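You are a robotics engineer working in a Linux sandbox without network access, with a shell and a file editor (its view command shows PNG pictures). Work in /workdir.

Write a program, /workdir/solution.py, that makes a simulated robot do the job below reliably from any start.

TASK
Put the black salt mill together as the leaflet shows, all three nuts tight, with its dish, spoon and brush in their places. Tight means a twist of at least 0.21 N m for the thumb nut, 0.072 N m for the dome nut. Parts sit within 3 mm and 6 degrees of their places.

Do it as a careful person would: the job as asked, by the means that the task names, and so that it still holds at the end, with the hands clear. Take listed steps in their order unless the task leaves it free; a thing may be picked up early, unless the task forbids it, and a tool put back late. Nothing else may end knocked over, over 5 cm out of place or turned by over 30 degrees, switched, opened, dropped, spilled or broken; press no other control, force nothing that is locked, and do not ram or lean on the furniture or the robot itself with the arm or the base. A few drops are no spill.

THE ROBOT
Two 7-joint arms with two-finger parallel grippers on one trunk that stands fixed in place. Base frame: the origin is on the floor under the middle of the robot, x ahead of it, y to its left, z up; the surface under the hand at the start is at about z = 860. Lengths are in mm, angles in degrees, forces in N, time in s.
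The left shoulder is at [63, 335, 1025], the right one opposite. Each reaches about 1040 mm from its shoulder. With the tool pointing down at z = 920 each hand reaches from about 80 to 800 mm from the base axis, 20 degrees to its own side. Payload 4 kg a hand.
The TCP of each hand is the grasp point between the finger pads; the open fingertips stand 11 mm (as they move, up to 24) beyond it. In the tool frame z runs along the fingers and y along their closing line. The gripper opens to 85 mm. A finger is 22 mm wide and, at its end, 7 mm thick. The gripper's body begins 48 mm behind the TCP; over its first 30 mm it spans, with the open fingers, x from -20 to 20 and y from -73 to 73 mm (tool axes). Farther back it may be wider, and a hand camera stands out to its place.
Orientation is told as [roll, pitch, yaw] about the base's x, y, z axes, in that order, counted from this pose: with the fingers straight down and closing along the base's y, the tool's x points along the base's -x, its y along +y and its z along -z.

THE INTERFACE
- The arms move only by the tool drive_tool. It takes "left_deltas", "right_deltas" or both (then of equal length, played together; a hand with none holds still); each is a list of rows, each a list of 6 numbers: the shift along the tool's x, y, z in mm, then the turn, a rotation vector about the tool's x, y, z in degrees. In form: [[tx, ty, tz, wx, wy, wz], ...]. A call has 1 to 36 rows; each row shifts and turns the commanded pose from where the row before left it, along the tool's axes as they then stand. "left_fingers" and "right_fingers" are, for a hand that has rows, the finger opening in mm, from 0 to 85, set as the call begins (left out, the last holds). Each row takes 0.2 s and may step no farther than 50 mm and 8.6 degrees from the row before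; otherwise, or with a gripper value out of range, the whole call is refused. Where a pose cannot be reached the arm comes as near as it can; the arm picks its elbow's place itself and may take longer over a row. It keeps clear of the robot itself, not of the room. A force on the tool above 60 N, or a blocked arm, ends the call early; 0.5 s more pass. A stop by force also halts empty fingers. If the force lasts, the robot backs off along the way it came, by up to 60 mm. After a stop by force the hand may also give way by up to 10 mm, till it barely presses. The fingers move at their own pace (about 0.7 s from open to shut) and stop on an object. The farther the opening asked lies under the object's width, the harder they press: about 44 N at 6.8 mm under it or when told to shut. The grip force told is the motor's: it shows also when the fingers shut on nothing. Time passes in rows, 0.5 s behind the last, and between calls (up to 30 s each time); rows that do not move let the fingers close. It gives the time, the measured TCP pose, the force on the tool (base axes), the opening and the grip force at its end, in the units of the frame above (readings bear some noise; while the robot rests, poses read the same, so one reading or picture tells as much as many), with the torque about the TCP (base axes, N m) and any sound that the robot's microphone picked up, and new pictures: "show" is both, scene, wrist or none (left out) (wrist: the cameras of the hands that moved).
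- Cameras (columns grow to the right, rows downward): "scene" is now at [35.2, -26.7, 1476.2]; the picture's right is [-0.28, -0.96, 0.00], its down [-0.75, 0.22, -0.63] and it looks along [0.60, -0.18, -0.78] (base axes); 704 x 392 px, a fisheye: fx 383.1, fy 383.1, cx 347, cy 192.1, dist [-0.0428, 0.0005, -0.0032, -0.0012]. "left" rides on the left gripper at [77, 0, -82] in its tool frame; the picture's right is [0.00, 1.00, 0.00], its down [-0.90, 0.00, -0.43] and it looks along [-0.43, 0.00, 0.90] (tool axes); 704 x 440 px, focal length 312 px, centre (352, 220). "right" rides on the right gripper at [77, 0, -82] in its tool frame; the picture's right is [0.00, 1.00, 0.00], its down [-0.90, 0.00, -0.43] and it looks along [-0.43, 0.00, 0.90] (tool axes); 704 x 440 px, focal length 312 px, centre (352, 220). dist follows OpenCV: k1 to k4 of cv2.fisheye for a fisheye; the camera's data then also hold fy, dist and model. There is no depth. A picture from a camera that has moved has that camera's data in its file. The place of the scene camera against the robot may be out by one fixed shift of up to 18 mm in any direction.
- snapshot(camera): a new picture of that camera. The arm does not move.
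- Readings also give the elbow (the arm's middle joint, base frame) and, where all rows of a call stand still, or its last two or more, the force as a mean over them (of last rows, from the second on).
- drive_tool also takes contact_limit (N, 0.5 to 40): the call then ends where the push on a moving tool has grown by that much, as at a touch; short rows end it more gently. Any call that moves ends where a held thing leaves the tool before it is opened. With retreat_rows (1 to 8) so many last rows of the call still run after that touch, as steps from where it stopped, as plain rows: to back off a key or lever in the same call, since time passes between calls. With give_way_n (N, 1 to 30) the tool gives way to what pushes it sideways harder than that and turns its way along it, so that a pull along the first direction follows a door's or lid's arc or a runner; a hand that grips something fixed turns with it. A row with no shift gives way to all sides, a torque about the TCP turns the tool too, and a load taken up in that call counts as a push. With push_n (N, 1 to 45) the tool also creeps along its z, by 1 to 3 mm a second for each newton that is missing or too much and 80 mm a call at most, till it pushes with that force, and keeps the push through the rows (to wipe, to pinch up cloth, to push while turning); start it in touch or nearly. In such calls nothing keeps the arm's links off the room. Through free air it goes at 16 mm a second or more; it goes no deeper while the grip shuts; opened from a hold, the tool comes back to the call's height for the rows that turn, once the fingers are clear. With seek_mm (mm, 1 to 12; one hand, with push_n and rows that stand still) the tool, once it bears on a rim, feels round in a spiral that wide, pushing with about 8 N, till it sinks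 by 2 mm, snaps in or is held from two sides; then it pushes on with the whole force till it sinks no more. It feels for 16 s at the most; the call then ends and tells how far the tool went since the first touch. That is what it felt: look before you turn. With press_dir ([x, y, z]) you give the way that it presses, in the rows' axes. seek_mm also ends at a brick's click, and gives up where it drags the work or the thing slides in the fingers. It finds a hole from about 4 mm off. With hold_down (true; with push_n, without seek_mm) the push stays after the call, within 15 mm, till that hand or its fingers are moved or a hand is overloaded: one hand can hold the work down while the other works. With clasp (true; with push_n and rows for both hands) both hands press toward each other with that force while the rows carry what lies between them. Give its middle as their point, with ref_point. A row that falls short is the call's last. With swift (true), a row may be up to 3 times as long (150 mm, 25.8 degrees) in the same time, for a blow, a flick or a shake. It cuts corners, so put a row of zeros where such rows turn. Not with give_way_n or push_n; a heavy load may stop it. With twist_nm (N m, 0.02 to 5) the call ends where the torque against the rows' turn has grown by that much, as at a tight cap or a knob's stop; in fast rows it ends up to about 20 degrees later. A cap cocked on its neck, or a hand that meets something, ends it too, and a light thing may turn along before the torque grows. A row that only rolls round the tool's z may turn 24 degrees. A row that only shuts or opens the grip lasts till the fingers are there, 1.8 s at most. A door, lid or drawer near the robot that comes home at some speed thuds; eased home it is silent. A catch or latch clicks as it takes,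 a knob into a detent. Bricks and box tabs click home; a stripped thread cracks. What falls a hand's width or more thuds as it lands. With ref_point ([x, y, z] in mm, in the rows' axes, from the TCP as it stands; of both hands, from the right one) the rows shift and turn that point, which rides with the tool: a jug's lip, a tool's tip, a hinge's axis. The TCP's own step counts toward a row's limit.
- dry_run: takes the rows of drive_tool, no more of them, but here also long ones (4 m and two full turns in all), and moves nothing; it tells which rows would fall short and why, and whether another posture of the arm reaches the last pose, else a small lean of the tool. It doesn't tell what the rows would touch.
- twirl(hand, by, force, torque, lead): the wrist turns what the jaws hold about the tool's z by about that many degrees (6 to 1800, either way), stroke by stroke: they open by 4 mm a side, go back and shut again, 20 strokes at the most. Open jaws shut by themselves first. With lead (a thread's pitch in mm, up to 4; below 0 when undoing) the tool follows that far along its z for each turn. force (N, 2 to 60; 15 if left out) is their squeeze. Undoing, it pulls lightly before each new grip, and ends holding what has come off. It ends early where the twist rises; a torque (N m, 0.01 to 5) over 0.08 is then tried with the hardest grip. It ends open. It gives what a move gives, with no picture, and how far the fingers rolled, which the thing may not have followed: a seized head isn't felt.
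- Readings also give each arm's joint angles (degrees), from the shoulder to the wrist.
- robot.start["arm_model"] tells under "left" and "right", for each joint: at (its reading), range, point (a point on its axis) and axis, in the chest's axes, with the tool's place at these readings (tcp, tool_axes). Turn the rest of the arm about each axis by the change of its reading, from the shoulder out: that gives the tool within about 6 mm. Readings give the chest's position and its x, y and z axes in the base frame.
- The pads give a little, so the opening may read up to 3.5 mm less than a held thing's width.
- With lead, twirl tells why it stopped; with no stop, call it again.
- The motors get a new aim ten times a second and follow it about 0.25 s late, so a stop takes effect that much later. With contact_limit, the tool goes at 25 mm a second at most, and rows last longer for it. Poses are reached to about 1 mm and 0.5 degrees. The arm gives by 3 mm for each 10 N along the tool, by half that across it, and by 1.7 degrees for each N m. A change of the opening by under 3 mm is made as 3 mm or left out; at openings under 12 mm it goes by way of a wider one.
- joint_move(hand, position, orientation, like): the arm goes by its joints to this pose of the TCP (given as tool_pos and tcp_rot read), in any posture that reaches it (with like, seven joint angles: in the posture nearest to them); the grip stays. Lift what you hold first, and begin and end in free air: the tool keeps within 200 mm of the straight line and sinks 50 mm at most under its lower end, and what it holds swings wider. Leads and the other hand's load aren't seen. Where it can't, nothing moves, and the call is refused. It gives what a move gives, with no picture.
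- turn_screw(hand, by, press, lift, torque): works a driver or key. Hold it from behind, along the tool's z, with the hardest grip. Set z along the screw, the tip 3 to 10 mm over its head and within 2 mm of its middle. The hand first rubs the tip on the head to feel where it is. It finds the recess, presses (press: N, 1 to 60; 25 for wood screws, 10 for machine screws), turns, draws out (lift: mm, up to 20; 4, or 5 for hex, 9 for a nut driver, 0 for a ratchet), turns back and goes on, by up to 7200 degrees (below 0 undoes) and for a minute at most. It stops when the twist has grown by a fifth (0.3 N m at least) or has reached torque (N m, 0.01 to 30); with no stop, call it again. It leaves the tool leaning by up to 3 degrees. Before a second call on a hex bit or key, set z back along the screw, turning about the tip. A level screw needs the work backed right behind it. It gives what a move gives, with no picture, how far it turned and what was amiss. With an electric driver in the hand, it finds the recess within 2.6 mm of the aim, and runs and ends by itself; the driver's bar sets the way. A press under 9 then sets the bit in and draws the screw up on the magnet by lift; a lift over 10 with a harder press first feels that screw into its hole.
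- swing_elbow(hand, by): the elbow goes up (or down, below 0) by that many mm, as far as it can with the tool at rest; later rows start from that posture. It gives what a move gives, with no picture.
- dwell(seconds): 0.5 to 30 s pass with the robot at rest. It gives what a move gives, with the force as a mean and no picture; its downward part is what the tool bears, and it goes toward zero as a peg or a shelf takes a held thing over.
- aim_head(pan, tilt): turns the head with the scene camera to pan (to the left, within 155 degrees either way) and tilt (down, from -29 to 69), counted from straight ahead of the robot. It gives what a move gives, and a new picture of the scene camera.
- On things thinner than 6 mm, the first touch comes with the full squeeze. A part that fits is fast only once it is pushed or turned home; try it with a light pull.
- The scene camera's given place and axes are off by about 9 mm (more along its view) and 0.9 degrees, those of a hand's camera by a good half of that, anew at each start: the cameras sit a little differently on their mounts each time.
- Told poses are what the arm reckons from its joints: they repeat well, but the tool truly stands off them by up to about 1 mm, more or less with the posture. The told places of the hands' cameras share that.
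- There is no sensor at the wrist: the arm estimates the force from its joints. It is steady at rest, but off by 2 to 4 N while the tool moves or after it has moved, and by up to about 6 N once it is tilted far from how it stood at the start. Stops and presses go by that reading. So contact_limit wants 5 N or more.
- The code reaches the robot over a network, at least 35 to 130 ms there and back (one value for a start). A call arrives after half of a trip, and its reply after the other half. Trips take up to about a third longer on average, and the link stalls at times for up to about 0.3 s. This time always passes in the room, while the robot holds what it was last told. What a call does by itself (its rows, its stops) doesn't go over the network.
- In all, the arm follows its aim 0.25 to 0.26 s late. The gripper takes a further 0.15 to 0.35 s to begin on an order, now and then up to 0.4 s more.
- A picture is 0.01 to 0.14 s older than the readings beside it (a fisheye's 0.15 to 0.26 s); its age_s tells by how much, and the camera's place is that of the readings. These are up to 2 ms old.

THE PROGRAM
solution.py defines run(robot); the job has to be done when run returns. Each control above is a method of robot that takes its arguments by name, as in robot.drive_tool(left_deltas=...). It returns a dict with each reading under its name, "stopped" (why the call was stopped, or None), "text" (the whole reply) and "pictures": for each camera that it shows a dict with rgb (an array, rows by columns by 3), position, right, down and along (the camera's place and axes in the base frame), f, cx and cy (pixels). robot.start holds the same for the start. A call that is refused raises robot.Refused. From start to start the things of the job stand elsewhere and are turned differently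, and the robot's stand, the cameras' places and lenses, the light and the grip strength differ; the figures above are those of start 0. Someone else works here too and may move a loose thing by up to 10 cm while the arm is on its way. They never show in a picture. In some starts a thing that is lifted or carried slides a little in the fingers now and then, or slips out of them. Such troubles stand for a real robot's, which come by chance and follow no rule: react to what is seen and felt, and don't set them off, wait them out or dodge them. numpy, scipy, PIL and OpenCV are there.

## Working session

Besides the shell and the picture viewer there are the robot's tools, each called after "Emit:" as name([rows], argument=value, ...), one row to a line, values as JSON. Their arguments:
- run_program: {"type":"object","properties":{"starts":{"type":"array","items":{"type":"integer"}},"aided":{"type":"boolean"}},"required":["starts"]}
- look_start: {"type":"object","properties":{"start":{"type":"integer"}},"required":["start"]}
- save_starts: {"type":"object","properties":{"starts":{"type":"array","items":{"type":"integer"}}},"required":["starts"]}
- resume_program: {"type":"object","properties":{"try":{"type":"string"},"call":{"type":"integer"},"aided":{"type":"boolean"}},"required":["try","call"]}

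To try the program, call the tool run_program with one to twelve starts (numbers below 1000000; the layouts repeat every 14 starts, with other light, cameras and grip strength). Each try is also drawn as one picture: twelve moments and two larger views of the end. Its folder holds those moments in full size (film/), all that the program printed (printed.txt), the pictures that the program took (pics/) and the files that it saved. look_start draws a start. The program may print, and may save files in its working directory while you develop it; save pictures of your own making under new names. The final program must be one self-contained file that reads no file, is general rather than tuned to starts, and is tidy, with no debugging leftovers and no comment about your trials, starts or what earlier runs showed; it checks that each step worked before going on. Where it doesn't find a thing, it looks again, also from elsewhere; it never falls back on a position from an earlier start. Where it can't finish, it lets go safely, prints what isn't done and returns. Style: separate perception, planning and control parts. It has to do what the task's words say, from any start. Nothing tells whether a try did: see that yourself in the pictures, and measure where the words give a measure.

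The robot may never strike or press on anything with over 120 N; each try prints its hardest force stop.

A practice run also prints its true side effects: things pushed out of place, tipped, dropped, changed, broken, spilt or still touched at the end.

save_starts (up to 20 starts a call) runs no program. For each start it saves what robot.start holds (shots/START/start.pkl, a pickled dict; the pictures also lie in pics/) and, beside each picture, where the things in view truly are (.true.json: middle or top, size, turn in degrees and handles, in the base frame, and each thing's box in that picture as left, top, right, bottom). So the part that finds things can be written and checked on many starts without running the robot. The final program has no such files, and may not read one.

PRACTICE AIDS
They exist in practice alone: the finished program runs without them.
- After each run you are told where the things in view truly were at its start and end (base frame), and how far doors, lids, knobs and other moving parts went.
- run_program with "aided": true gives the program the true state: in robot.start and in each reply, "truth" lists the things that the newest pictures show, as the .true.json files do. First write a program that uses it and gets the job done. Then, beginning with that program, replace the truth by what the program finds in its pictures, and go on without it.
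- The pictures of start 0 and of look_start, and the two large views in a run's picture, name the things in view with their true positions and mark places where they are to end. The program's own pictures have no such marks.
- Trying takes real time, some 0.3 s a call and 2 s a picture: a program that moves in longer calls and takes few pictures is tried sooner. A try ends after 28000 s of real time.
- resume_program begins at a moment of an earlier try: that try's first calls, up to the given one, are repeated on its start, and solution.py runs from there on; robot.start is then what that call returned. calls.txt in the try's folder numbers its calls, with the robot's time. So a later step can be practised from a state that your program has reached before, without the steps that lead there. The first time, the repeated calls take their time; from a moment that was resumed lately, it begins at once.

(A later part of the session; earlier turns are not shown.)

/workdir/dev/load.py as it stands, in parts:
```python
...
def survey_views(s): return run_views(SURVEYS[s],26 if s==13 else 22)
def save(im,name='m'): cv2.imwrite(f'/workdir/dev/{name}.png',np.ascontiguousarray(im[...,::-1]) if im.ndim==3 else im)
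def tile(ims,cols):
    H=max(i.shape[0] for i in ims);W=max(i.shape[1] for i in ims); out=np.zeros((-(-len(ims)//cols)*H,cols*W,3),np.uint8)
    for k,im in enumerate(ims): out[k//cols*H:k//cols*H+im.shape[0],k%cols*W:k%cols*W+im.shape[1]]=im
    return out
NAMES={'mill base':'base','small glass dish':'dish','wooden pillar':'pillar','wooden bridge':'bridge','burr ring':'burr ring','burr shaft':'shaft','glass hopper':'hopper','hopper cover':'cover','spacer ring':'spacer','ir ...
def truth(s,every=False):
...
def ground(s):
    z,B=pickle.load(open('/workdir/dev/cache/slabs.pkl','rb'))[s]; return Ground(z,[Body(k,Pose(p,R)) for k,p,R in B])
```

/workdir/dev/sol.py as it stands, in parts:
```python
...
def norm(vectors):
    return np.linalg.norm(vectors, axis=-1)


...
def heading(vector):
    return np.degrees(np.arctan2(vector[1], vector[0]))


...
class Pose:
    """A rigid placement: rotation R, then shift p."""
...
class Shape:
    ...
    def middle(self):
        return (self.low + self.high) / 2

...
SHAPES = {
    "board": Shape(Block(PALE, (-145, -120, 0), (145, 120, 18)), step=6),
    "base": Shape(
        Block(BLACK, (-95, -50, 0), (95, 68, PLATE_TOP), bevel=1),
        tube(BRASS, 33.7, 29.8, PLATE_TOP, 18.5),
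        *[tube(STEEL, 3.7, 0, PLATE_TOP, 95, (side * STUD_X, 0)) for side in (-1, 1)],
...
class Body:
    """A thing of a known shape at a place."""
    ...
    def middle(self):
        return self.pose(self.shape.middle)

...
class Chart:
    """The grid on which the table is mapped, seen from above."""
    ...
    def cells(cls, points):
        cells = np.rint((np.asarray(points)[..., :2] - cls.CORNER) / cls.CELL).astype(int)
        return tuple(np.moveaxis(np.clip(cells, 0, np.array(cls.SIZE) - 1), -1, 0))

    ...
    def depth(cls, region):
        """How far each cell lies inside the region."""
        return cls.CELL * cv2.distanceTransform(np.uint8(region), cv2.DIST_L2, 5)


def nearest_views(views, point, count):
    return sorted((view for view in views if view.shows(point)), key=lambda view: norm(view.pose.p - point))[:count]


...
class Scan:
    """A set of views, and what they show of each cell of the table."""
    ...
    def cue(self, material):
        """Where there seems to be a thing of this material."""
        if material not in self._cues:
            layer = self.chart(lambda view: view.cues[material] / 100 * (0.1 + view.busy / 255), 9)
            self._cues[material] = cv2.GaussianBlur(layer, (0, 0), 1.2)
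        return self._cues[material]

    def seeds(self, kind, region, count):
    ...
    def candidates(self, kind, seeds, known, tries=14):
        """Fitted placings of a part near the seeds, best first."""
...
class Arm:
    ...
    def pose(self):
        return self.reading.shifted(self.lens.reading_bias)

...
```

```bash
cd /workdir && cat dev/x0.py dev/x2.py dev/x3.py dev/p3.py dev/t7.py dev/t8.py dev/mont.py; for s in 1 5; do python dev/listtruth.py $s; done
```

```text
import sys,pickle,time,os
sys.stdout=open('log.txt','w',buffering=1)
np.set_printoptions(precision=2,suppress=True,linewidth=170)
NAMES={'mill base':'base','small glass dish':'dish','wooden pillar':'pillar','wooden bridge':'bridge','burr ring':'burr ring','burr shaft':'shaft','glass hopper':'hopper','hopper cover':'cover','spacer ring':'spacer','iron crank':'crank','wooden grip':'grip','salt spoon':'spoon','burr brush':'brush','thumb nut':'thumb nut','dome nut':'dome nut'}
def true_body(t):
    k=NAMES[t['name']]; R=turn(t['yaw']*Z)
    p=np.array(t['centre'])-R@SHAPES[k].middle; p[2]=t['foot_top_z'][0]
    return Body(k,Pose(p,R))
LEAN=[0]
def fac(yaw): return facing(yaw)@turn(LEAN[0]*Y)
def yaw_of(R): return heading(-R[:,0])
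class Ex:
    def __init__(s,robot,tag):
        s.link=Link(robot); s.A={h:Arm(s.link,h) for h in SIDE}; s.tag=tag
        f=f'/workdir/dev/cache/cal_{tag}.pkl'
        if robot.start['clock']>1:
            for h,(m,o,z,b) in pickle.load(open(f,'rb')).items():
                l=s.A[h].lens; l.mount=Pose(*m); l.offset=Pose(*o); l.zoom=z; l.reading_bias=b
            return
        for a in s.A.values(): s.home(a)
        V=[]
        for a in s.A.values():
            for x,ys,yaw,lean in [(500,(420,250,80),90,15),(660,(70,260,450),180,40),(640,(500,330,150),270,10),(470,(130,390),180,25)]:
                for y in ys:
                    a.move(Pose((x,a.side*y,1085),facing(a.side*yaw,lean)),rest=2); V.append(a.look())
            s.home(a)
        print('cal',calibrate(V,match_features(V)))
        pickle.dump({h:((a.lens.mount.p,a.lens.mount.R),(a.lens.offset.p,a.lens.offset.R),a.lens.zoom,a.lens.reading_bias) for h,a in s.A.items()},open(f,'wb'))
    def home(s,a):
        s.link.call('joint_move',hand=a.hand,position=[380,a.side*400,1130],orientation=[0,0,a.side*135],like=[-60,22,-60,85,20,90,40])
    def rep(s,a,tag,goal=None):
        print('  ',tag,'t',s.link.state['clock'],'p',a.pose.p,'' if goal is None else ('err',a.pose.p-goal.p,turn_vector(a.pose.R@goal.R.T)),'F',a.force,'T',a.told('wrist_torque'),'w',a.opening,a.told('finger_force'),'q7',a.told('joint angles')[6],s.link.state['stopped'])
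    def settle(s,a,goal,tol=.15,v=False):
        for k in range(4):
            a.move(goal,step=15,rest=2)
            if v: s.rep(a,'settle',goal)
            if norm(a.pose.p-goal.p)<tol+.1: break
    def travel(s,a,goal,zs=1060,**kw):
        p=a.pose; y0=a.side*((a.side*yaw_of(p.R))%360); y1=a.side*((a.side*yaw_of(goal.R))%360)
        z=max(zs,goal.p[2])
        a.move(Pose((*p.p[:2],max(z,p.p[2])),p.R),Pose((*(p.p+goal.p)[:2]/2,z),fac((y0+y1)/2)),Pose((*goal.p[:2],z),goal.R),goal,rest=1,**kw)
    def tr(s,name): print('   TRUE',[(t['name'],t['centre'],t['yaw'],t['tilt']) for t in s.link.state.get('truth',[]) if NAMES.get(t['name']) in name])
    def pick(s,a,b,w,depth,yaw,zs=1060):
        top=b.pose.p[2]+b.shape.high[2]; z=top-depth+fingertip(w)
        off=np.array([22,0,0]) if b.kind=='crank' else np.zeros(3)
        back=-fac(yaw)[:,2]*[1,1,0]*15; s.travel(a,Pose((*b.pose(off)[:2],top+45)+back,fac(yaw)),zs,fingers=min(85,w+24))
        v=a.look(); b=refit(b,[v],STANDING); print(b.kind,'pre',b.pose.p,round(b.score,2))
        g=Pose((*b.pose(off)[:2],z)+back,fac(yaw)); s.settle(a,g)
        a.drive([STILL]*3,fingers=max(0,w-10)); s.rep(a,'gripped',g)
        v=a.look(); f=refit(b,[v],STANDING); print('   in hand',(v.tool.inverse()@f.pose).p,round(f.score,2))
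        return v.tool.inverse()@f.pose
    def hover(s,a,kind,hold,mill,seat,entry,yaw,zs=1060,off=(0,0,0)):
        """seat: pose in base frame; entry: height over the seat where it first touches"""
        def goal():
            S=mill[0].pose@seat; R=fac(yaw) if yaw is not None else facing(yaw_of((S@hold.inverse()).R))
            return Pose(S.p-R@hold.p+off,R)
        s.travel(a,goal().shifted((entry+12)*Z),zs)
        for k in range(2):
            if k: s.settle(a,goal().shifted((entry+3)*Z))
            v=a.look(); held=Body(kind,v.tool@hold)
            m,sh=fit(mill,[v],STANDING,[held]); print('   mill moved',m(mill[0].pose.p)-mill[0].pose.p,turn_vector(m.R),round(sh,2))
            for b in mill: b.pose=m@b.pose
            f=refit(held,[v],stiffness((3,3,.15),(.3,.3,3)),mill); hold=v.tool.inverse()@f.pose; ff=refit(held,[v],stiffness(3,3),mill); h2=v.tool.inverse()@ff.pose
            print('   in hand',hold.p,round(f.score,2),'free',h2.p,h2.z,round(ff.score,2))
        s.settle(a,goal().shifted((entry+3)*Z),v=True)
        return goal()
    def insert(s,a,g):
        a.move(g.shifted(-2*Z),step=3,contact_limit=7); s.rep(a,'down',g)
        if a.pose.p[2]>g.p[2]+2:
            a.drive([STILL]*3,push_n=10,seek_mm=3); s.rep(a,'seek',g); print(s.extra())
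    def extra(s): return [l for l in s.link.state['text'].split('\n') if not l.startswith(('left_','right_','chest','head','clock'))]
    def release(s,a,w,up=50):
        a.drive([STILL]*2,fingers=w+14); a.move(a.pose.shifted(up*Z),step=20,rest=1); a.look()
def run(robot):
    e=Ex(robot,'s4'); L=e.A['left']; R=e.A['right']
    e.settle=lambda a,g,**k:(a.move(g,step=15,rest=1),e.rep(a,'at',g))
    P={k:Body(k,Pose(*v)) for k,v in pickle.load(open('/workdir/dev/cache/parts_s4.pkl','rb')).items()}
    base=Body('base',Pose((524.5,90.6,860),turn(-92*Z)))
    mill=[base]+[Body(k,base.pose@Pose(p)) for k,p in [('dish',(0,0,14)),('pillar',(-68,0,14)),('pillar',(68,0,14)),('bridge',(0,0,66)),('thumb nut',(-68,0,78)),('thumb nut',(68,0,78))]]
    e.home(L); print(robot.dry_run(right_deltas=[[100,0,0,0,0,0],[900,0,0,0,0,0],[-900,0,0,0,0,0],[0,0,0,0,0,170],[0,0,0,0,0,170]])); print(robot.dry_run(right_deltas=[[10,0,0,0,0,0]])); print({k:v for k,v in robot.start.items() if k not in('pictures','truth','text')})
    for a in (L,R): a.aim=a.pose
    def put(a,b,hold,w,seat,entry,yaw,sy=0):
        S=Pose(seat,turn(sy*Z))
        g=e.hover(a,b.kind,hold,mill,S,entry,yaw,zs=1085)
        a.move(g.shifted(-4*Z),step=3,contact_limit=6); e.rep(a,'down',g); a.look(); e.tr([b.kind,'shaft'])
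        if a.pose.p[2]>g.p[2]+4:
            a.drive([STILL]*3,push_n=6,seek_mm=2.5); e.rep(a,'seek',g); print(e.extra()); a.aim=a.pose
        else: a.move(Pose((*g.p[:2],a.pose.p[2]),g.R)); e.rep(a,'relax',g)
        e.release(a,w,40); e.rep(a,'up',a.aim); e.tr([b.kind,'base','shaft']); mill.append(Body(b.kind,mill[0].pose@S))
    for k,w,depth,seat,entry,yaw in [('burr ring',42,11,(0,0,66),12,-182),('shaft',10,45,(0,0,71),15,-182),('hopper',50,14,(0,0,78),88,-182),('cover',54,10,(0,0,117),49,-182),('spacer',20,9,(0,0,134),32,-182)]:
        LEAN[0]=18 if k in('burr ring','shaft') else 0
        hold=e.pick(R,P[k],w,depth,yaw if k!='shaft' else -180.5,zs=1030)
        R.move(R.aim.shifted(60*Z),R.aim.shifted(np.array([600-R.aim.p[0],0,100])))
        put(R,P[k],hold,w,seat,entry,yaw)
    c=P['crank']; G=Pose((22,0,fingertip(14)+0),facing(180))
    g=c.pose@G; e.travel(R,g.shifted(-50*g.z),fingers=36); v=R.look(); c=refit(c,[v],stiffness(2,4)); print(c.pose.p,c.tilt)
    g=c.pose@G; R.move(g,step=8,contact_limit=8); R.drive([STILL]*3,fingers=0); e.rep(R,'gripped',g); R.move(R.aim.shifted(40*Z)); v=R.look()
    f=refit(Body('crank',v.tool@G.inverse()),[v],stiffness(3,5)); hold=v.tool.inverse()@f.pose; print('crank in hand',hold.p,turn_vector(hold.R@G.R),f.score)
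    put(R,c,hold,14,(0,0,144),22,None)
    hold=e.pick(R,P['grip'],24,14,-182); put(R,P['grip'],hold,24,(57,0,152),20,-182)
    pickle.dump([(b.kind,b.pose.p,b.pose.R) for b in mill],open('/workdir/dev/cache/mill2_s4.pkl','wb'))
    b=P['dome nut']; hold=e.pick(R,b,22,18,-182); g=e.hover(R,b.kind,hold,mill,Pose((0,0,154)),12,-272,zs=1085)
    R.move(g.shifted(-2*Z),step=1.5,contact_limit=6); e.rep(R,'down',g); R.look(); e.tr([b.kind,'crank','shaft'])
    for k in range(2):
        e.link.call('twirl',hand='right',by=40,force=15,torque=.08,lead=.8); e.rep(R,'twirl',g); print(e.extra()); R.look(); e.tr([b.kind,'crank','shaft','grip'])
def run(robot):
    e=Ex(robot,'s4'); L=e.A['left']; R=e.A['right']
    e.settle=lambda a,g,**k:(a.move(g,step=15,rest=1),e.rep(a,'at',g))
    mill=[Body(k,Pose(p,r)) for k,p,r in pickle.load(open('/workdir/dev/cache/mill2_s4.pkl','rb'))]
    P={k:Body(k,Pose(*v)) for k,v in pickle.load(open('/workdir/dev/cache/parts_s4.pkl','rb')).items()}
    for a in (L,R): a.aim=a.pose
    ax=np.array([524.3,90.3,0])
    def blocker(az,lean,roll,r):
        Rm=turn((az+180)*Z)@turn(-lean*Y)@facing(180+roll); return Pose(ax+r*level(az)+1024*Z-24*Rm[:,2],Rm)
    B=lambda r:blocker(100,90,0,r)
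    L.move(B(200).shifted(100*Z),B(110),fingers=0); L.move(B(42),step=10,contact_limit=8); e.rep(L,'block',L.aim); print(L.told('joint angles')); L.look()
    k3=['dome nut','crank']
    R.move(Pose(R.aim.p,facing(-250)))
    for k in range(7):
        e.link.call('twirl',hand='right',by=1800,force=15,torque=.14,lead=.8); e.rep(R,'twirl'); print(e.extra()); st=e.link.state['stopped']; L.look(); e.tr(k3)
        if st: break
    e.link.call('twirl',hand='right',by=90,force=15,torque=.14,lead=.8); e.rep(R,'twirl'); print(e.extra()); L.look(); e.tr(k3)
    L.move(B(110)); L.drive([STILL],fingers=50); L.look(); L.move(B(200).shifted(100*Z)); e.home(L); L.aim=L.pose
    e.link.call('twirl',hand='right',by=190,force=15); e.rep(R,'twirl'); print(e.extra()); R.look(); e.tr(k3)
    R.aim=R.pose; R.move(R.aim.shifted(30*Z)); R.look(); e.tr(k3+['grip']); e.home(R)
    for k,x,zt in (('spoon',-45,915),('brush',45,915)):
        b=P[k]; LEAN[0]=0
        yaw=heading(b.pose.x)+360
        hold=e.pick(L,b,11,b.pose.p[2]+b.shape.high[2]-zt,yaw,zs=1040)
        L.move(L.aim.shifted(60*Z),Pose((600,260,1000),L.aim.R))
        S=Pose((x,54,14))
        if k=='brush': L.move(Pose((660,260,1000),L.aim.R),Pose((660,43,990),L.aim.R))
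        g=e.hover(L,k,hold,mill,S,18,268,zs=980)
        L.move(g.shifted(-4*Z),step=3,contact_limit=6); e.rep(L,'down',g); L.look(); e.tr([k])
        e.release(L,11,50); e.tr([k]); L.move(Pose((650,L.aim.p[1],1010),L.aim.R),Pose((650,260,1040),L.aim.R))
    e.home(L); L.aim=L.pose
    e.travel(L,Pose((575,215,890),facing(180)),fingers=0); L.move(Pose((575,110,890),facing(180)),step=5,contact_limit=25); e.rep(L,'push'); L.move(Pose((575,150,890),facing(180))); L.look(); e.tr(['base'])
sys.stdout=open('log.txt','w')
def ori(yaw,lean,az=0):
    ax=np.array([np.sin(np.radians(az)),-np.cos(np.radians(az)),0])
    return Rot.from_rotvec(ax*lean,degrees=True).as_matrix()@rpy2R([0,0,yaw])
H={'left':1,'right':-1}
data=[]
def home(b,h):
    s=H[h]
    b.st=b.r.joint_move(hand=h,position=[380,s*400,1130],orientation=[0,0,s*135],like=[-60,22,-60,85,20,90,40])
def shot(b,h,tag):
    b.st=b.r.drive_tool(**{h+'_deltas':[[0]*6]*2},show='wrist')
    p=dict(b.st['pictures'][h]); p['jpg']=cv2.imencode('.png',p.pop('rgb'))[1]
    data.append(dict(hand=h,pic=p,tag=tag,st={k:v for k,v in b.st.items() if k not in('pictures','text')}))
def survey(b):
    home(b,'left');home(b,'right')
    for h,s in H.items():
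        for x,ys,yaw,lean in [(500,(420,250,80),90,15),(660,(70,260,450),180,40),(640,(500,330,150),270,10),(470,(130,390),180,25)]:
            for y in ys:
                b.move(h,[x,s*y,1085],ori(s*yaw,lean)); shot(b,h,'survey')
        home(b,h)
from load import *
ims=[];S={}
for s in range(14):
    V,m,l,e=survey_views(s); P=triangulate(V,m); V=V[:22]; t=time.time()
    z=np.median(P[np.abs(P[:,2]-860)<8,2])
    B=find_slabs(V,'board',z,(0,0,1),2); b=find_slabs(V,'base',z,(-1,0,0),1)[0]; t1=time.time()
    tb=[true_body(t) for t in truth(s) if t['name']=='mill base'][0]
    G=Ground(z,B+[b]); C,seen=G.clutter(V)
    print(s,round(t1-t,1),round(time.time()-t1,1),round(z,1),[(x.pose.p.round(),round(x.score,2)) for x in B],b.pose.p-tb.pose.p,round(wrap(heading(b.pose.x)-heading(tb.pose.x)),1),round(b.score,2))
    S[s]=(z,[(x.kind,x.pose.p,x.pose.R) for x in B+[b]])
    im=cv2.applyColorMap(np.uint8(np.clip(C*5,0,255)),cv2.COLORMAP_INFERNO)[...,::-1].copy(); im[~seen]=(0,60,60)
    im[Chart.cells(P[np.abs(P[:,2]-z)<2])]=(0,255,0); im[Chart.cells(P[(P[:,2]>z+25)])]=(0,128,255)
    ims.append(im[::-1,::-1])
pickle.dump(S,open('cache/slabs.pkl','wb'))
save(tile(ims,3))
from load import *
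ims=[]
for s in (1,5,6,9,10,13):
    V,m,l,e=survey_views(s); P=triangulate(V,m); V=V[:22]; G=ground(s); sc=Scan(V,G)
    top=sc.chart(lambda v:v.cues[TABLE]+v.cues[PALE]+v.cues[BRASS],0)>50
    lab_,n=ndimage.label(ndimage.binary_opening(top,iterations=2)); big=lab_==np.bincount(lab_[lab_>0]).argmax()
    H=cv2.convexHull(cv2.findNonZero(np.uint8(big)))
    im=np.uint8(np.clip(np.sqrt(np.dstack([sc.cue(WALNUT),sc.cue(BRASS),sc.cue(STEEL)]))*300,0,255))
    cv2.polylines(im,[H],True,(255,255,255))
    ims.append(cv2.resize(im[::-1,::-1][20:220,20:480],None,fx=1.55,fy=1.55))
save(tile(ims,2))
import cv2,numpy as np,sys
# usage: mont.py cols scale rot files...
cols=int(sys.argv[1]); sc=float(sys.argv[2]); rot=int(sys.argv[3])
ims=[]
for f in sys.argv[4:]:
    im=cv2.imread(f)
    if rot and 'scene' not in f and 'film' not in f: im=im[::-1,::-1]
    im=cv2.resize(im,None,fx=sc,fy=sc,interpolation=cv2.INTER_CUBIC if sc>1 else cv2.INTER_AREA)
    cv2.putText(im,f.split('/')[-1][:-4],(3,12),0,0.45,(0,255,255),1)
    ims.append(im)
H=max(i.shape[0] for i in ims);W=max(i.shape[1] for i in ims)
rows=-(-len(ims)//cols)
out=np.zeros((rows*H,cols*W,3),np.uint8)
for k,im in enumerate(ims): out[k//cols*H:k//cols*H+im.shape[0],k%cols*W:k%cols*W+im.shape[1]]=im
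cv2.imwrite('/workdir/dev/m.png',out)
== 1 [408.5, 210.8, 1149.8] [434.2, -150.3, 1113.0] [-0.0, -0.1, 1024.9] [-2.7, 42.8]
   burr brush [621, 253, 913] [18, 18, 99] -95 0 [864, 963] 
   burr ring [673, -406, 878] [42, 41, 20] -123 65 [850, 907] 
   dome nut [570, -367, 888] [22, 22, 20] 174 0 [878, 897] 
   glass hopper [591, -282, 901] [50, 49, 46] -88 0 [878, 924] 
   hopper cover [443, -176, 886] [54, 53, 17] -19 0 [878, 895] 
   iron crank [520, -250, 892] [73, 18, 28] -79 0 [878, 906] 
   mill base [615, -24, 908] [190, 118, 96] 104 0 [860, 956] 
   salt spoon [627, 318, 917] [25, 12, 106] -95 0 [864, 970] 
   small glass dish [439, 132, 895] [58, 58, 35] -29 0 [878, 913] 
   spacer ring [588, -225, 883] [20, 19, 10] 147 0 [878, 888] 
   thumb nut [436, 338, 875] [30, 30, 14] 81 90 [854, 896] 
   thumb nut [575, 204, 885] [30, 30, 14] 82 0 [878, 892] 
   wooden bridge [696, 226, 884] [170, 54, 12] -95 0 [878, 890] 
   wooden grip [660, -262, 894] [24, 24, 33] -43 0 [878, 911] 
   wooden pillar [566, 399, 871] [23, 22, 52] -180 90 [857, 885] 
   wooden pillar [528, 219, 904] [23, 22, 52] 25 0 [878, 930] 
== 5 [350.2, 137.3, 1173.5] [397.3, -231.5, 1113.4] [-0.0, -0.1, 1024.9] [8.0, 44.1]
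   burr brush [623, 260, 913] [18, 18, 99] -88 0 [864, 963] 
   burr ring [471, -211, 870] [42, 41, 20] -90 0 [860, 880] 
   burr shaft [748, -448, 907] [29, 29, 95] -55 0 [860, 955] 
   dome nut [526, -243, 888] [22, 22, 20] 178 0 [878, 897] 
   glass hopper [733, -266, 901] [50, 49, 46] 158 0 [878, 924] 
   hopper cover [588, -235, 886] [54, 53, 17] -66 0 [878, 895] 
   iron crank [516, -439, 892] [73, 18, 28] -50 0 [878, 906] 
   mill base [549, -41, 908] [190, 118, 96] -155 0 [860, 956] 
   small glass dish [455, 277, 896] [58, 58, 35] -164 0 [878, 913] 
   spacer ring [553, -360, 883] [20, 19, 10] 177 0 [878, 888] 
   thumb nut [515, 107, 872] [30, 30, 14] 144 45 [852, 892] 
   thumb nut [683, 88, 867] [30, 30, 14] 46 180 [860, 874] 
   wooden bridge [702, 242, 884] [170, 54, 12] -88 0 [878, 890] 
   wooden grip [756, -396, 894] [24, 24, 33] 126 0 [878, 911] 
   wooden pillar [481, 384, 871] [23, 22, 52] -6 90 [855, 887] 
   wooden pillar [464, 194, 904] [23, 22, 52] -102 0 [878, 930] 
```

View /workdir/start0/pics/000_scene.png

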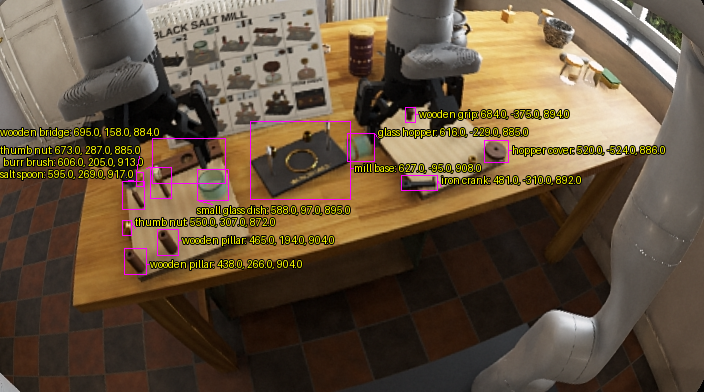

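```bash
cd /workdir/dev && cat > t11.py <<'EOF'
from load import *
MISS={1:'thumb nut',4:'spoon',5:'burr ring',7:'burr ring',11:'burr ring',6:'brush',9:'thumb nut',10:'shaft'}
def ok(c,t): return NAMES[t['name']]==c.kind and norm((c.middle-t['centre'])[:2])<9
ims=[]
for s in map(int,sys.argv[1:]):
    k=MISS[s]
    V,m,l,e=survey_views(s); V=V[:22]; G=ground(s); sc=Scan(V,G); T=truth(s)
    F,pts,tall,top=pickle.load(open(f'cache/found{s}.pkl','rb')); F=[Body(a,Pose(p,R),q) for a,p,R,q in F]
    region=(Chart.depth(top)>7)&~tall&(G.surface!=3)
    miss=[t for t in T if NAMES[t['name']]==k and not any(ok(c,t) for c in F)]
    for t in miss:
        c=np.array(t['centre'],float); seeds=list(sc.seeds(k,region,80)); d=[norm((q-c)[:2]) for q in seeds]
        print(s,k,c,t['tilt'],'region',region[Chart.cells(c)],'top',Chart.depth(top)[Chart.cells(c)],'tall',tall[Chart.cells(c)],'seed rank',[i for i,x in enumerate(d) if x<25],np.round(sorted(d)[:2]),'views',len(nearest_views(V,c,22)))
        print('   ',[(b.middle.round(),round(b.tilt),round(b.score,2)) for b in sc.candidates(k,[c],[])[:3]])
    im=np.uint8(np.clip(np.sqrt(np.dstack([sc.cue(SHAPES[k].material)]*3))*300,0,255)); im[~region,2]=120
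    for q in seeds[:24]: cv2.circle(im,tuple(int(x) for x in Chart.cells(q)[::-1]),3,(255,0,0))
    for t in miss: cv2.circle(im,tuple(int(x) for x in Chart.cells(np.array(t['centre']))[::-1]),8,(0,255,0))
    ims.append(cv2.resize(im[::-1,::-1][20:220,20:480],None,fx=1.5,fy=1.5))
save(tile(ims,2))
EOF
export OMP_NUM_THREADS=1 OPENBLAS_NUM_THREADS=1; time python t11.py 1 4 5 7 11 6 9 10
```

```text
1 thumb nut [436. 338. 875.] 90 region True top 45.0 tall False seed rank [26, 47, 59] [ 3. 21.] views 7
    [(array([435., 337., 876.]), 87, np.float64(0.33)), (array([432., 338., 876.]), 89, np.float64(0.31)), (array([445., 338., 882.]), 98, np.float64(0.3))]
4 spoon [592. 477. 917.] 0 region True top 183.0 tall False seed rank [36] [ 1. 34.] views 5
    [(array([592., 477., 917.]), 0, np.float64(0.8)), (array([591., 476., 917.]), 0, np.float64(0.64)), (array([591., 477., 917.]), 0, np.float64(0.54))]
5 burr ring [ 471. -211.  870.] 0 region True top 66.0 tall False seed rank [60, 73] [16. 18.] views 7
    [(array([ 470., -211.,  871.]), 0, np.float64(0.82)), (array([ 473., -210.,  882.]), 156, np.float64(0.36))]
7 burr ring [ 714. -314.  888.] 0 region True top 296.77676 tall False seed rank [31, 37, 44] [ 8. 15.] views 6
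    [(array([ 715., -316.,  888.]), 0, np.float64(0.69)), (array([ 712., -317.,  899.]), 148, np.float64(0.36))]
11 burr ring [ 737. -340.  888.] 0 region True top 330.0 tall False seed rank [33, 50, 52, 63] [ 9. 17.] views 7
    [(array([ 739., -340.,  888.]), 0, np.float64(0.68)), (array([ 736., -340.,  901.]), 152, np.float64(0.23))]
6 brush [615. 236. 913.] 0 region True top 222.5907 tall False seed rank [39] [ 1. 51.] views 9
    [(array([614., 236., 914.]), 0, np.float64(0.68)), (array([616., 237., 906.]), 60, np.float64(0.12))]
9 thumb nut [372. 262. 873.] 56 region True top 27.0 tall False seed rank [3, 17, 29] [ 8. 13.] views 2
    [(array([372., 262., 873.]), 56, np.float64(0.56)), (array([370., 262., 875.]), 116, np.float64(0.39)), (array([367., 262., 876.]), 71, np.float64(0.34))]
10 shaft [ 765. -424.  913.] 0 region True top 306.0 tall False seed rank [41, 60, 76] [ 5. 16.] views 6
    [(array([ 765., -425.,  914.]), 0, np.float64(0.53)), (array([ 765., -425.,  908.]), 0, np.float64(0.43))]
real	0m28.855s
user	0m27.946s
sys	0m1.134s
```

View /workdir/dev/m.png

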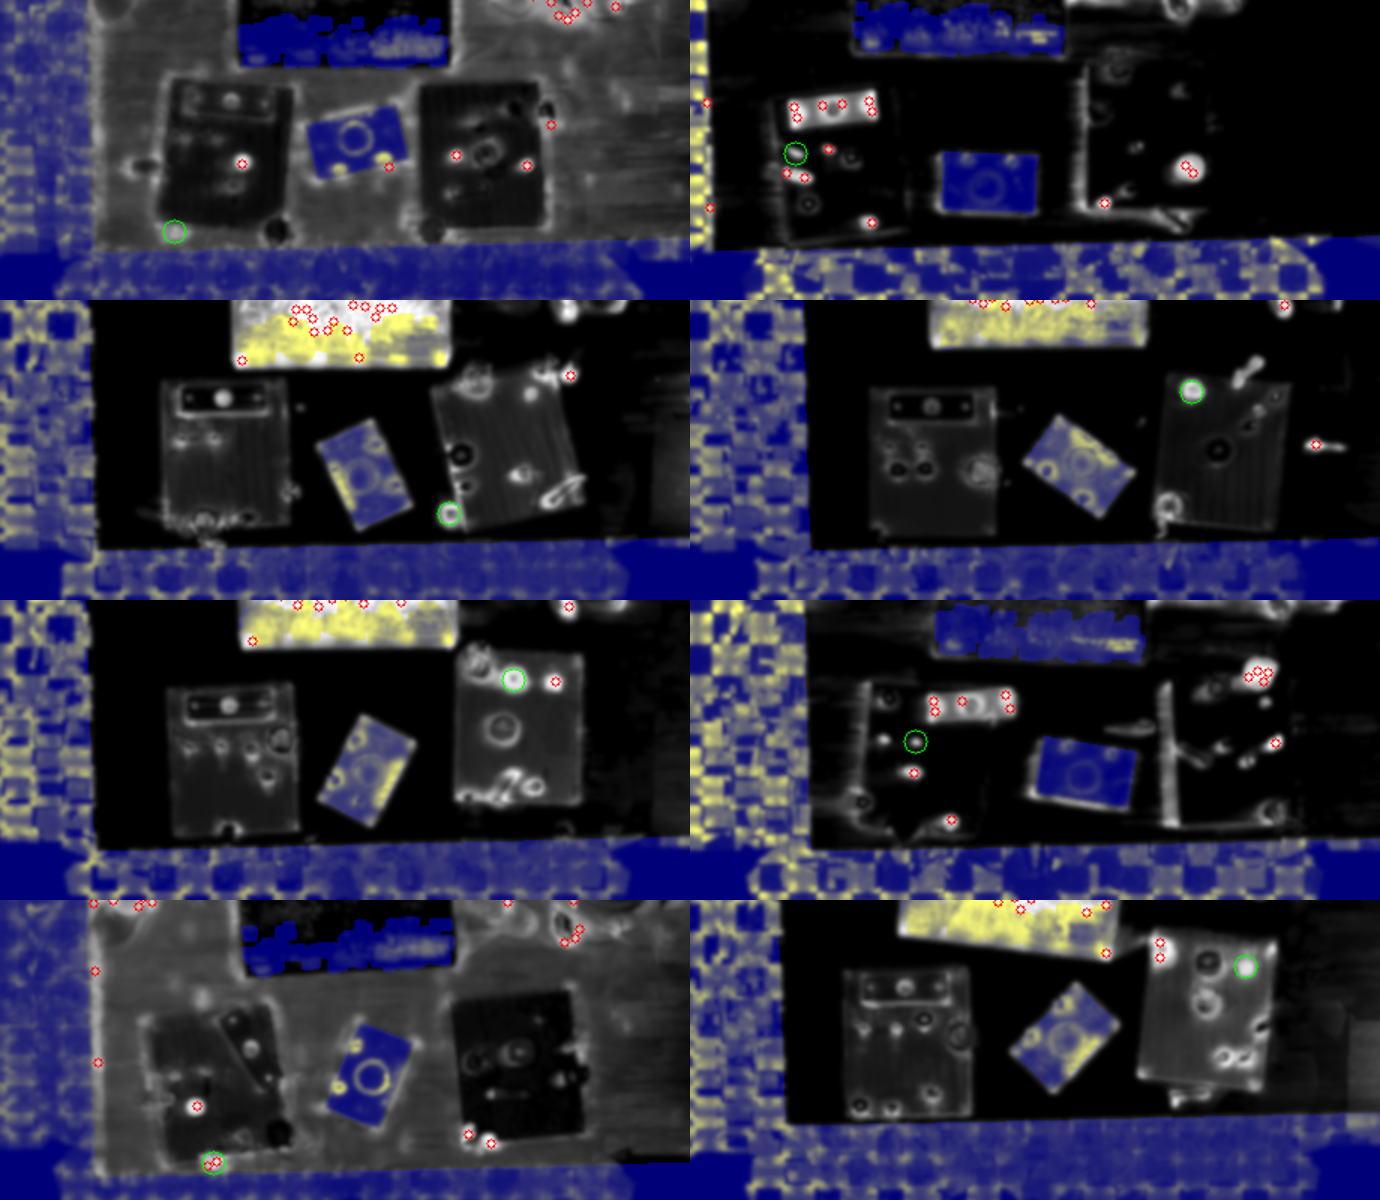

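```bash
cd /workdir/dev && cat > t12.py <<'EOF'
from load import *
ims=[]
for s in range(14):
    G=ground(s); b=G.slabs[2]
    F,pts,tall,top=pickle.load(open(f'cache/found{s}.pkl','rb')); F=[Body(a,Pose(p,R),q) for a,p,R,q in F]
    S=np.array([[63,335],[63,-335]])
    d=lambda p:norm(S-p[:2]).round()
    print(s,b.pose.p.round(),round(heading(b.pose.x)),'axis',d(b.pose.p),'studs',d(b.pose((68,0,0))),d(b.pose((-68,0,0))),'spoon cup',d(b.pose((-45,54,0))),'leaf',pts[:,0].min().round(),pts[:,2].max().round(),len(pts))
    im=np.uint8(np.dstack([60*top+4*(G.height-G.table)]*3)); im[Chart.cells(pts)]=(255,0,0)
    for f in F: im[Chart.cells(f.cloud)]=(0,255,0) if f.tilt<2 else (255,255,0)
    c=b.cloud; im[Chart.cells(c[c[:,2]>G.table+16])]=(0,200,255)
    ims.append(im[::-1,::-1][:220,30:470])
save(tile(ims,3))
EOF
python t12.py
```

```text
0 [619. -97. 860.] -74 axis [704. 605.] studs [760. 600.] [650. 617.] spoon cup [703. 665.] leaf 780.0 1027.0 1087
1 [623. -22. 860.] 104 axis [664. 641.] studs [617. 663.] [715. 627.] spoon cup [663. 578.] leaf 772.0 1026.0 1037
2 [593. -45. 860.] 145 axis [652. 604.] studs [584. 577.] [720. 637.] spoon cup [699. 579.] leaf 782.0 1025.0 678Traceback (most recent call last):
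  File "/workdir/dev/t12.py", line 8, in <module>
    print(s,b.pose.p.round(),round(heading(b.pose.x)),'axis',d(b.pose.p),'studs',d(b.pose((68,0,0))),d(b.pose((-68,0,0))),'spoon cup',d(b.pose((-45,54,0))),'leaf',pts[:,0].min().round(),pts[:,2].max().round(),len(pts))
                                                                                                                                                                   ~~~~~~~~~~~~^^
    return umr_minimum(a, axis, None, out, keepdims, initial, where)
ValueError: zero-size array to reduction operation minimum which has no identity
```

View /workdir/dev/m.png

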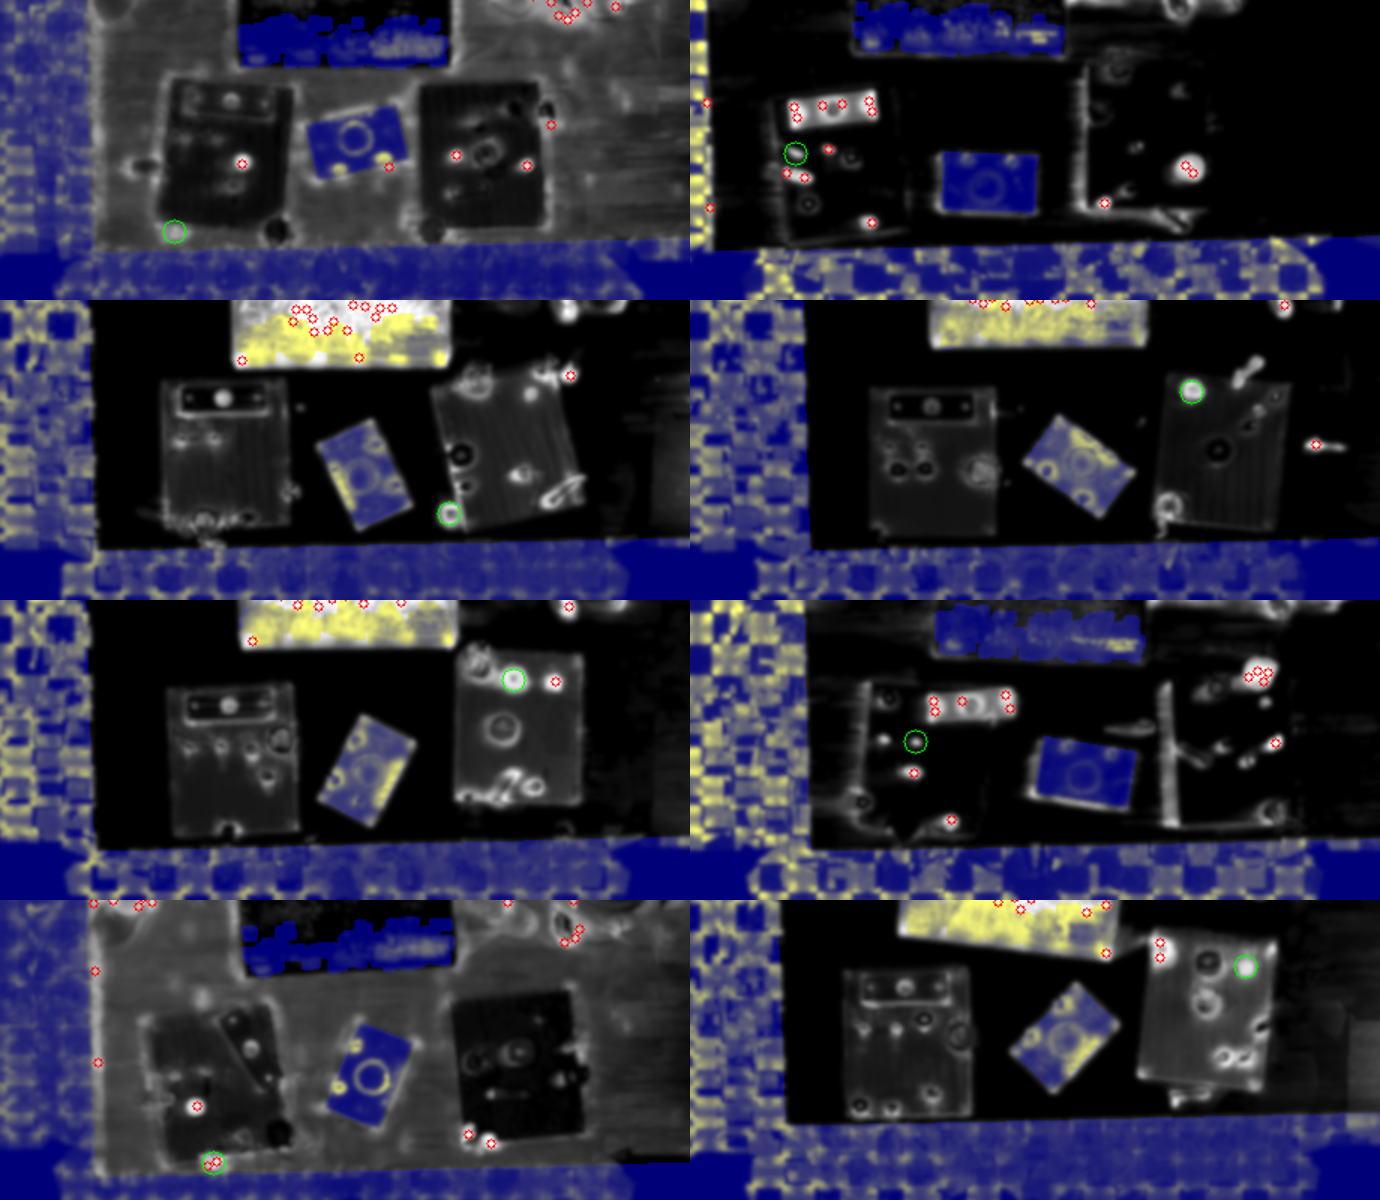

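```bash
cd /workdir/dev && sed -i "s/,'leaf',pts.*len(pts))/,len(pts))/" t12.py && sed -i "s/^    S=np.array/    V,m,l,e=survey_views(s); P=triangulate(V,m); P=P[P[:,2]>G.table+25]; P=P[cKDTree(P).query(P,6)[0][:,-1]<20]\n    S=np.array/; s/im\[Chart.cells(pts)\]=(255,0,0)/im[Chart.cells(P)]=(255,0,255); im[Chart.cells(pts)]=(255,0,0)/" t12.py && python t12.py
```

```text
0 [619. -97. 860.] -74 axis [704. 605.] studs [760. 600.] [650. 617.] spoon cup [703. 665.] 1087
1 [623. -22. 860.] 104 axis [664. 641.] studs [617. 663.] [715. 627.] spoon cup [663. 578.] 1037
2 [593. -45. 860.] 145 axis [652. 604.] studs [584. 577.] [720. 637.] spoon cup [699. 579.] 678
3 [664.  -3. 860.] -93 axis [690. 687.] studs [723. 654.] [662. 725.] spoon cup [721. 756.] 0
4 [524.  91. 860.] -92 axis [522. 627.] studs [555. 581.] [496. 677.] spoon cup [554. 697.] 1078
5 [544. -33. 860.] -155 axis [606. 568.] studs [578. 501.] [640. 636.] spoon cup [675. 609.] 601
6 [ 544. -101.  861.] -99 axis [649. 535.] studs [689. 499.] [615. 577.] spoon cup [674. 605.] 1243
7 [572. -94. 860.] 53 axis [666. 563.] studs [665. 624.] [674. 504.] spoon cup [617. 499.] 1186
8 [608.  54. 860.] -176 axis [613. 669.] studs [556. 613.] [672. 728.] spoon cup [680. 683.] 650
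9 [544. -57. 860.] -22 axis [621. 556.] studs [686. 600.] [556. 517.] spoon cup [563. 575.] 867
10 [618. -67. 861.] -44 axis [685. 616.] studs [752. 643.] [617. 596.] spoon cup [650. 654.] 1385
11 [552. -52. 860.] -27 axis [624. 565.] studs [691. 604.] [557. 531.] spoon cup [571. 590.] 798
12 [565.  92. 860.] 174 axis [558. 659.] studs [494. 615.] [622. 708.] spoon cup [619. 654.] 927
13 [633.  11. 860.] -119 axis [656. 667.] studs [660. 609.] [659. 727.] spoon cup [711. 733.] 0
```

View /workdir/dev/m.png

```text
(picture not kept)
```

```bash
cd /workdir
python - <<'EOF'
import pickle,numpy as np
np.set_printoptions(precision=3,suppress=True)
s=pickle.load(open('/workdir/shots/0/start.pkl','rb'))
print([k for k in s])
for h in ('left','right'):
    m=s['arm_model'][h]
    print(h,{k:v for k,v in m.items() if k!='joints'} if isinstance(m,dict) else m)
    if 'joints' in m:
        for j in m['joints']: print('  ',j)
EOF
```

```text
['stopped', 'text', 'clock', 'left_tool_pos', 'left_tcp_rot', 'left_wrist_force', 'left_wrist_torque', 'left_opening', 'left_finger_force', 'left_joint angles', 'left_elbow', 'right_tool_pos', 'right_tcp_rot', 'right_wrist_force', 'right_wrist_torque', 'right_opening', 'right_finger_force', 'right_joint angles', 'right_elbow', 'chest position', 'chest axes', 'head pan, tilt', 'pictures', 'arm_model']
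left {'at': [32.96, 10.79, -6.51, 70.52, 1.22, 98.75, 140.86], 'range': [[-175.0, 175.0], [-126.0, 126.0], [-175.0, 175.0], [2.0, 145.0], [-175.0, 175.0], [-117.0, 117.0], [-175.0, 175.0]], 'point': [[60.0, 330.0, -128.4], [62.9, 334.5, 0.0], [99.4, 318.4, 206.7], [128.4, 292.1, 413.5], [284.1, 157.1, 445.3], [365.2, 90.8, 461.5], [365.1, 90.6, 294.0]], 'axis': [[0.0, 0.0, -1.0], [0.544, 0.8391, 0.0], [0.1571, -0.1018, 0.9823], [0.6339, 0.7731, -0.0212], [0.7663, -0.6241, 0.1523], [0.6315, 0.7754, -0.0002], [0.0001, -0.0003, -1.0]], 'slides': [False, False, False, False, False, False, False], 'tcp': [365.1, 90.6, 152.0], 'tool_axes': [[-1.0, 0.0004, -0.0001], [0.0004, 1.0, -0.0003], [0.0001, -0.0003, -1.0]]}
right {'at': [-36.8, 17.74, -73.27, 85.99, 17.01, 88.79, 144.02], 'range': [[-175.0, 175.0], [-126.0, 126.0], [-175.0, 175.0], [2.0, 145.0], [-175.0, 175.0], [-117.0, 117.0], [-175.0, 175.0]], 'point': [[60.0, -330.0, -128.4], [56.8, -334.3, 0.0], [104.3, -377.8, 200.4], [152.0, -411.2, 402.6], [317.0, -283.6, 400.1], [402.5, -221.2, 397.9], [402.5, -221.1, 230.5]], 'axis': [[0.0, 0.0, 1.0], [0.599, 0.8007, 0.0], [-0.2439, 0.1825, -0.9525], [-0.558, 0.7769, 0.2917], [-0.8083, -0.5884, 0.0208], [-0.5885, 0.8085, -0.0008], [-0.0007, 0.0005, 1.0]], 'slides': [False, False, False, False, False, False, False], 'tcp': [402.6, -221.2, 88.4], 'tool_axes': [[-1.0, -0.0013, -0.0007], [-0.0013, 1.0, -0.0005], [0.0007, -0.0005, -1.0]]}
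```

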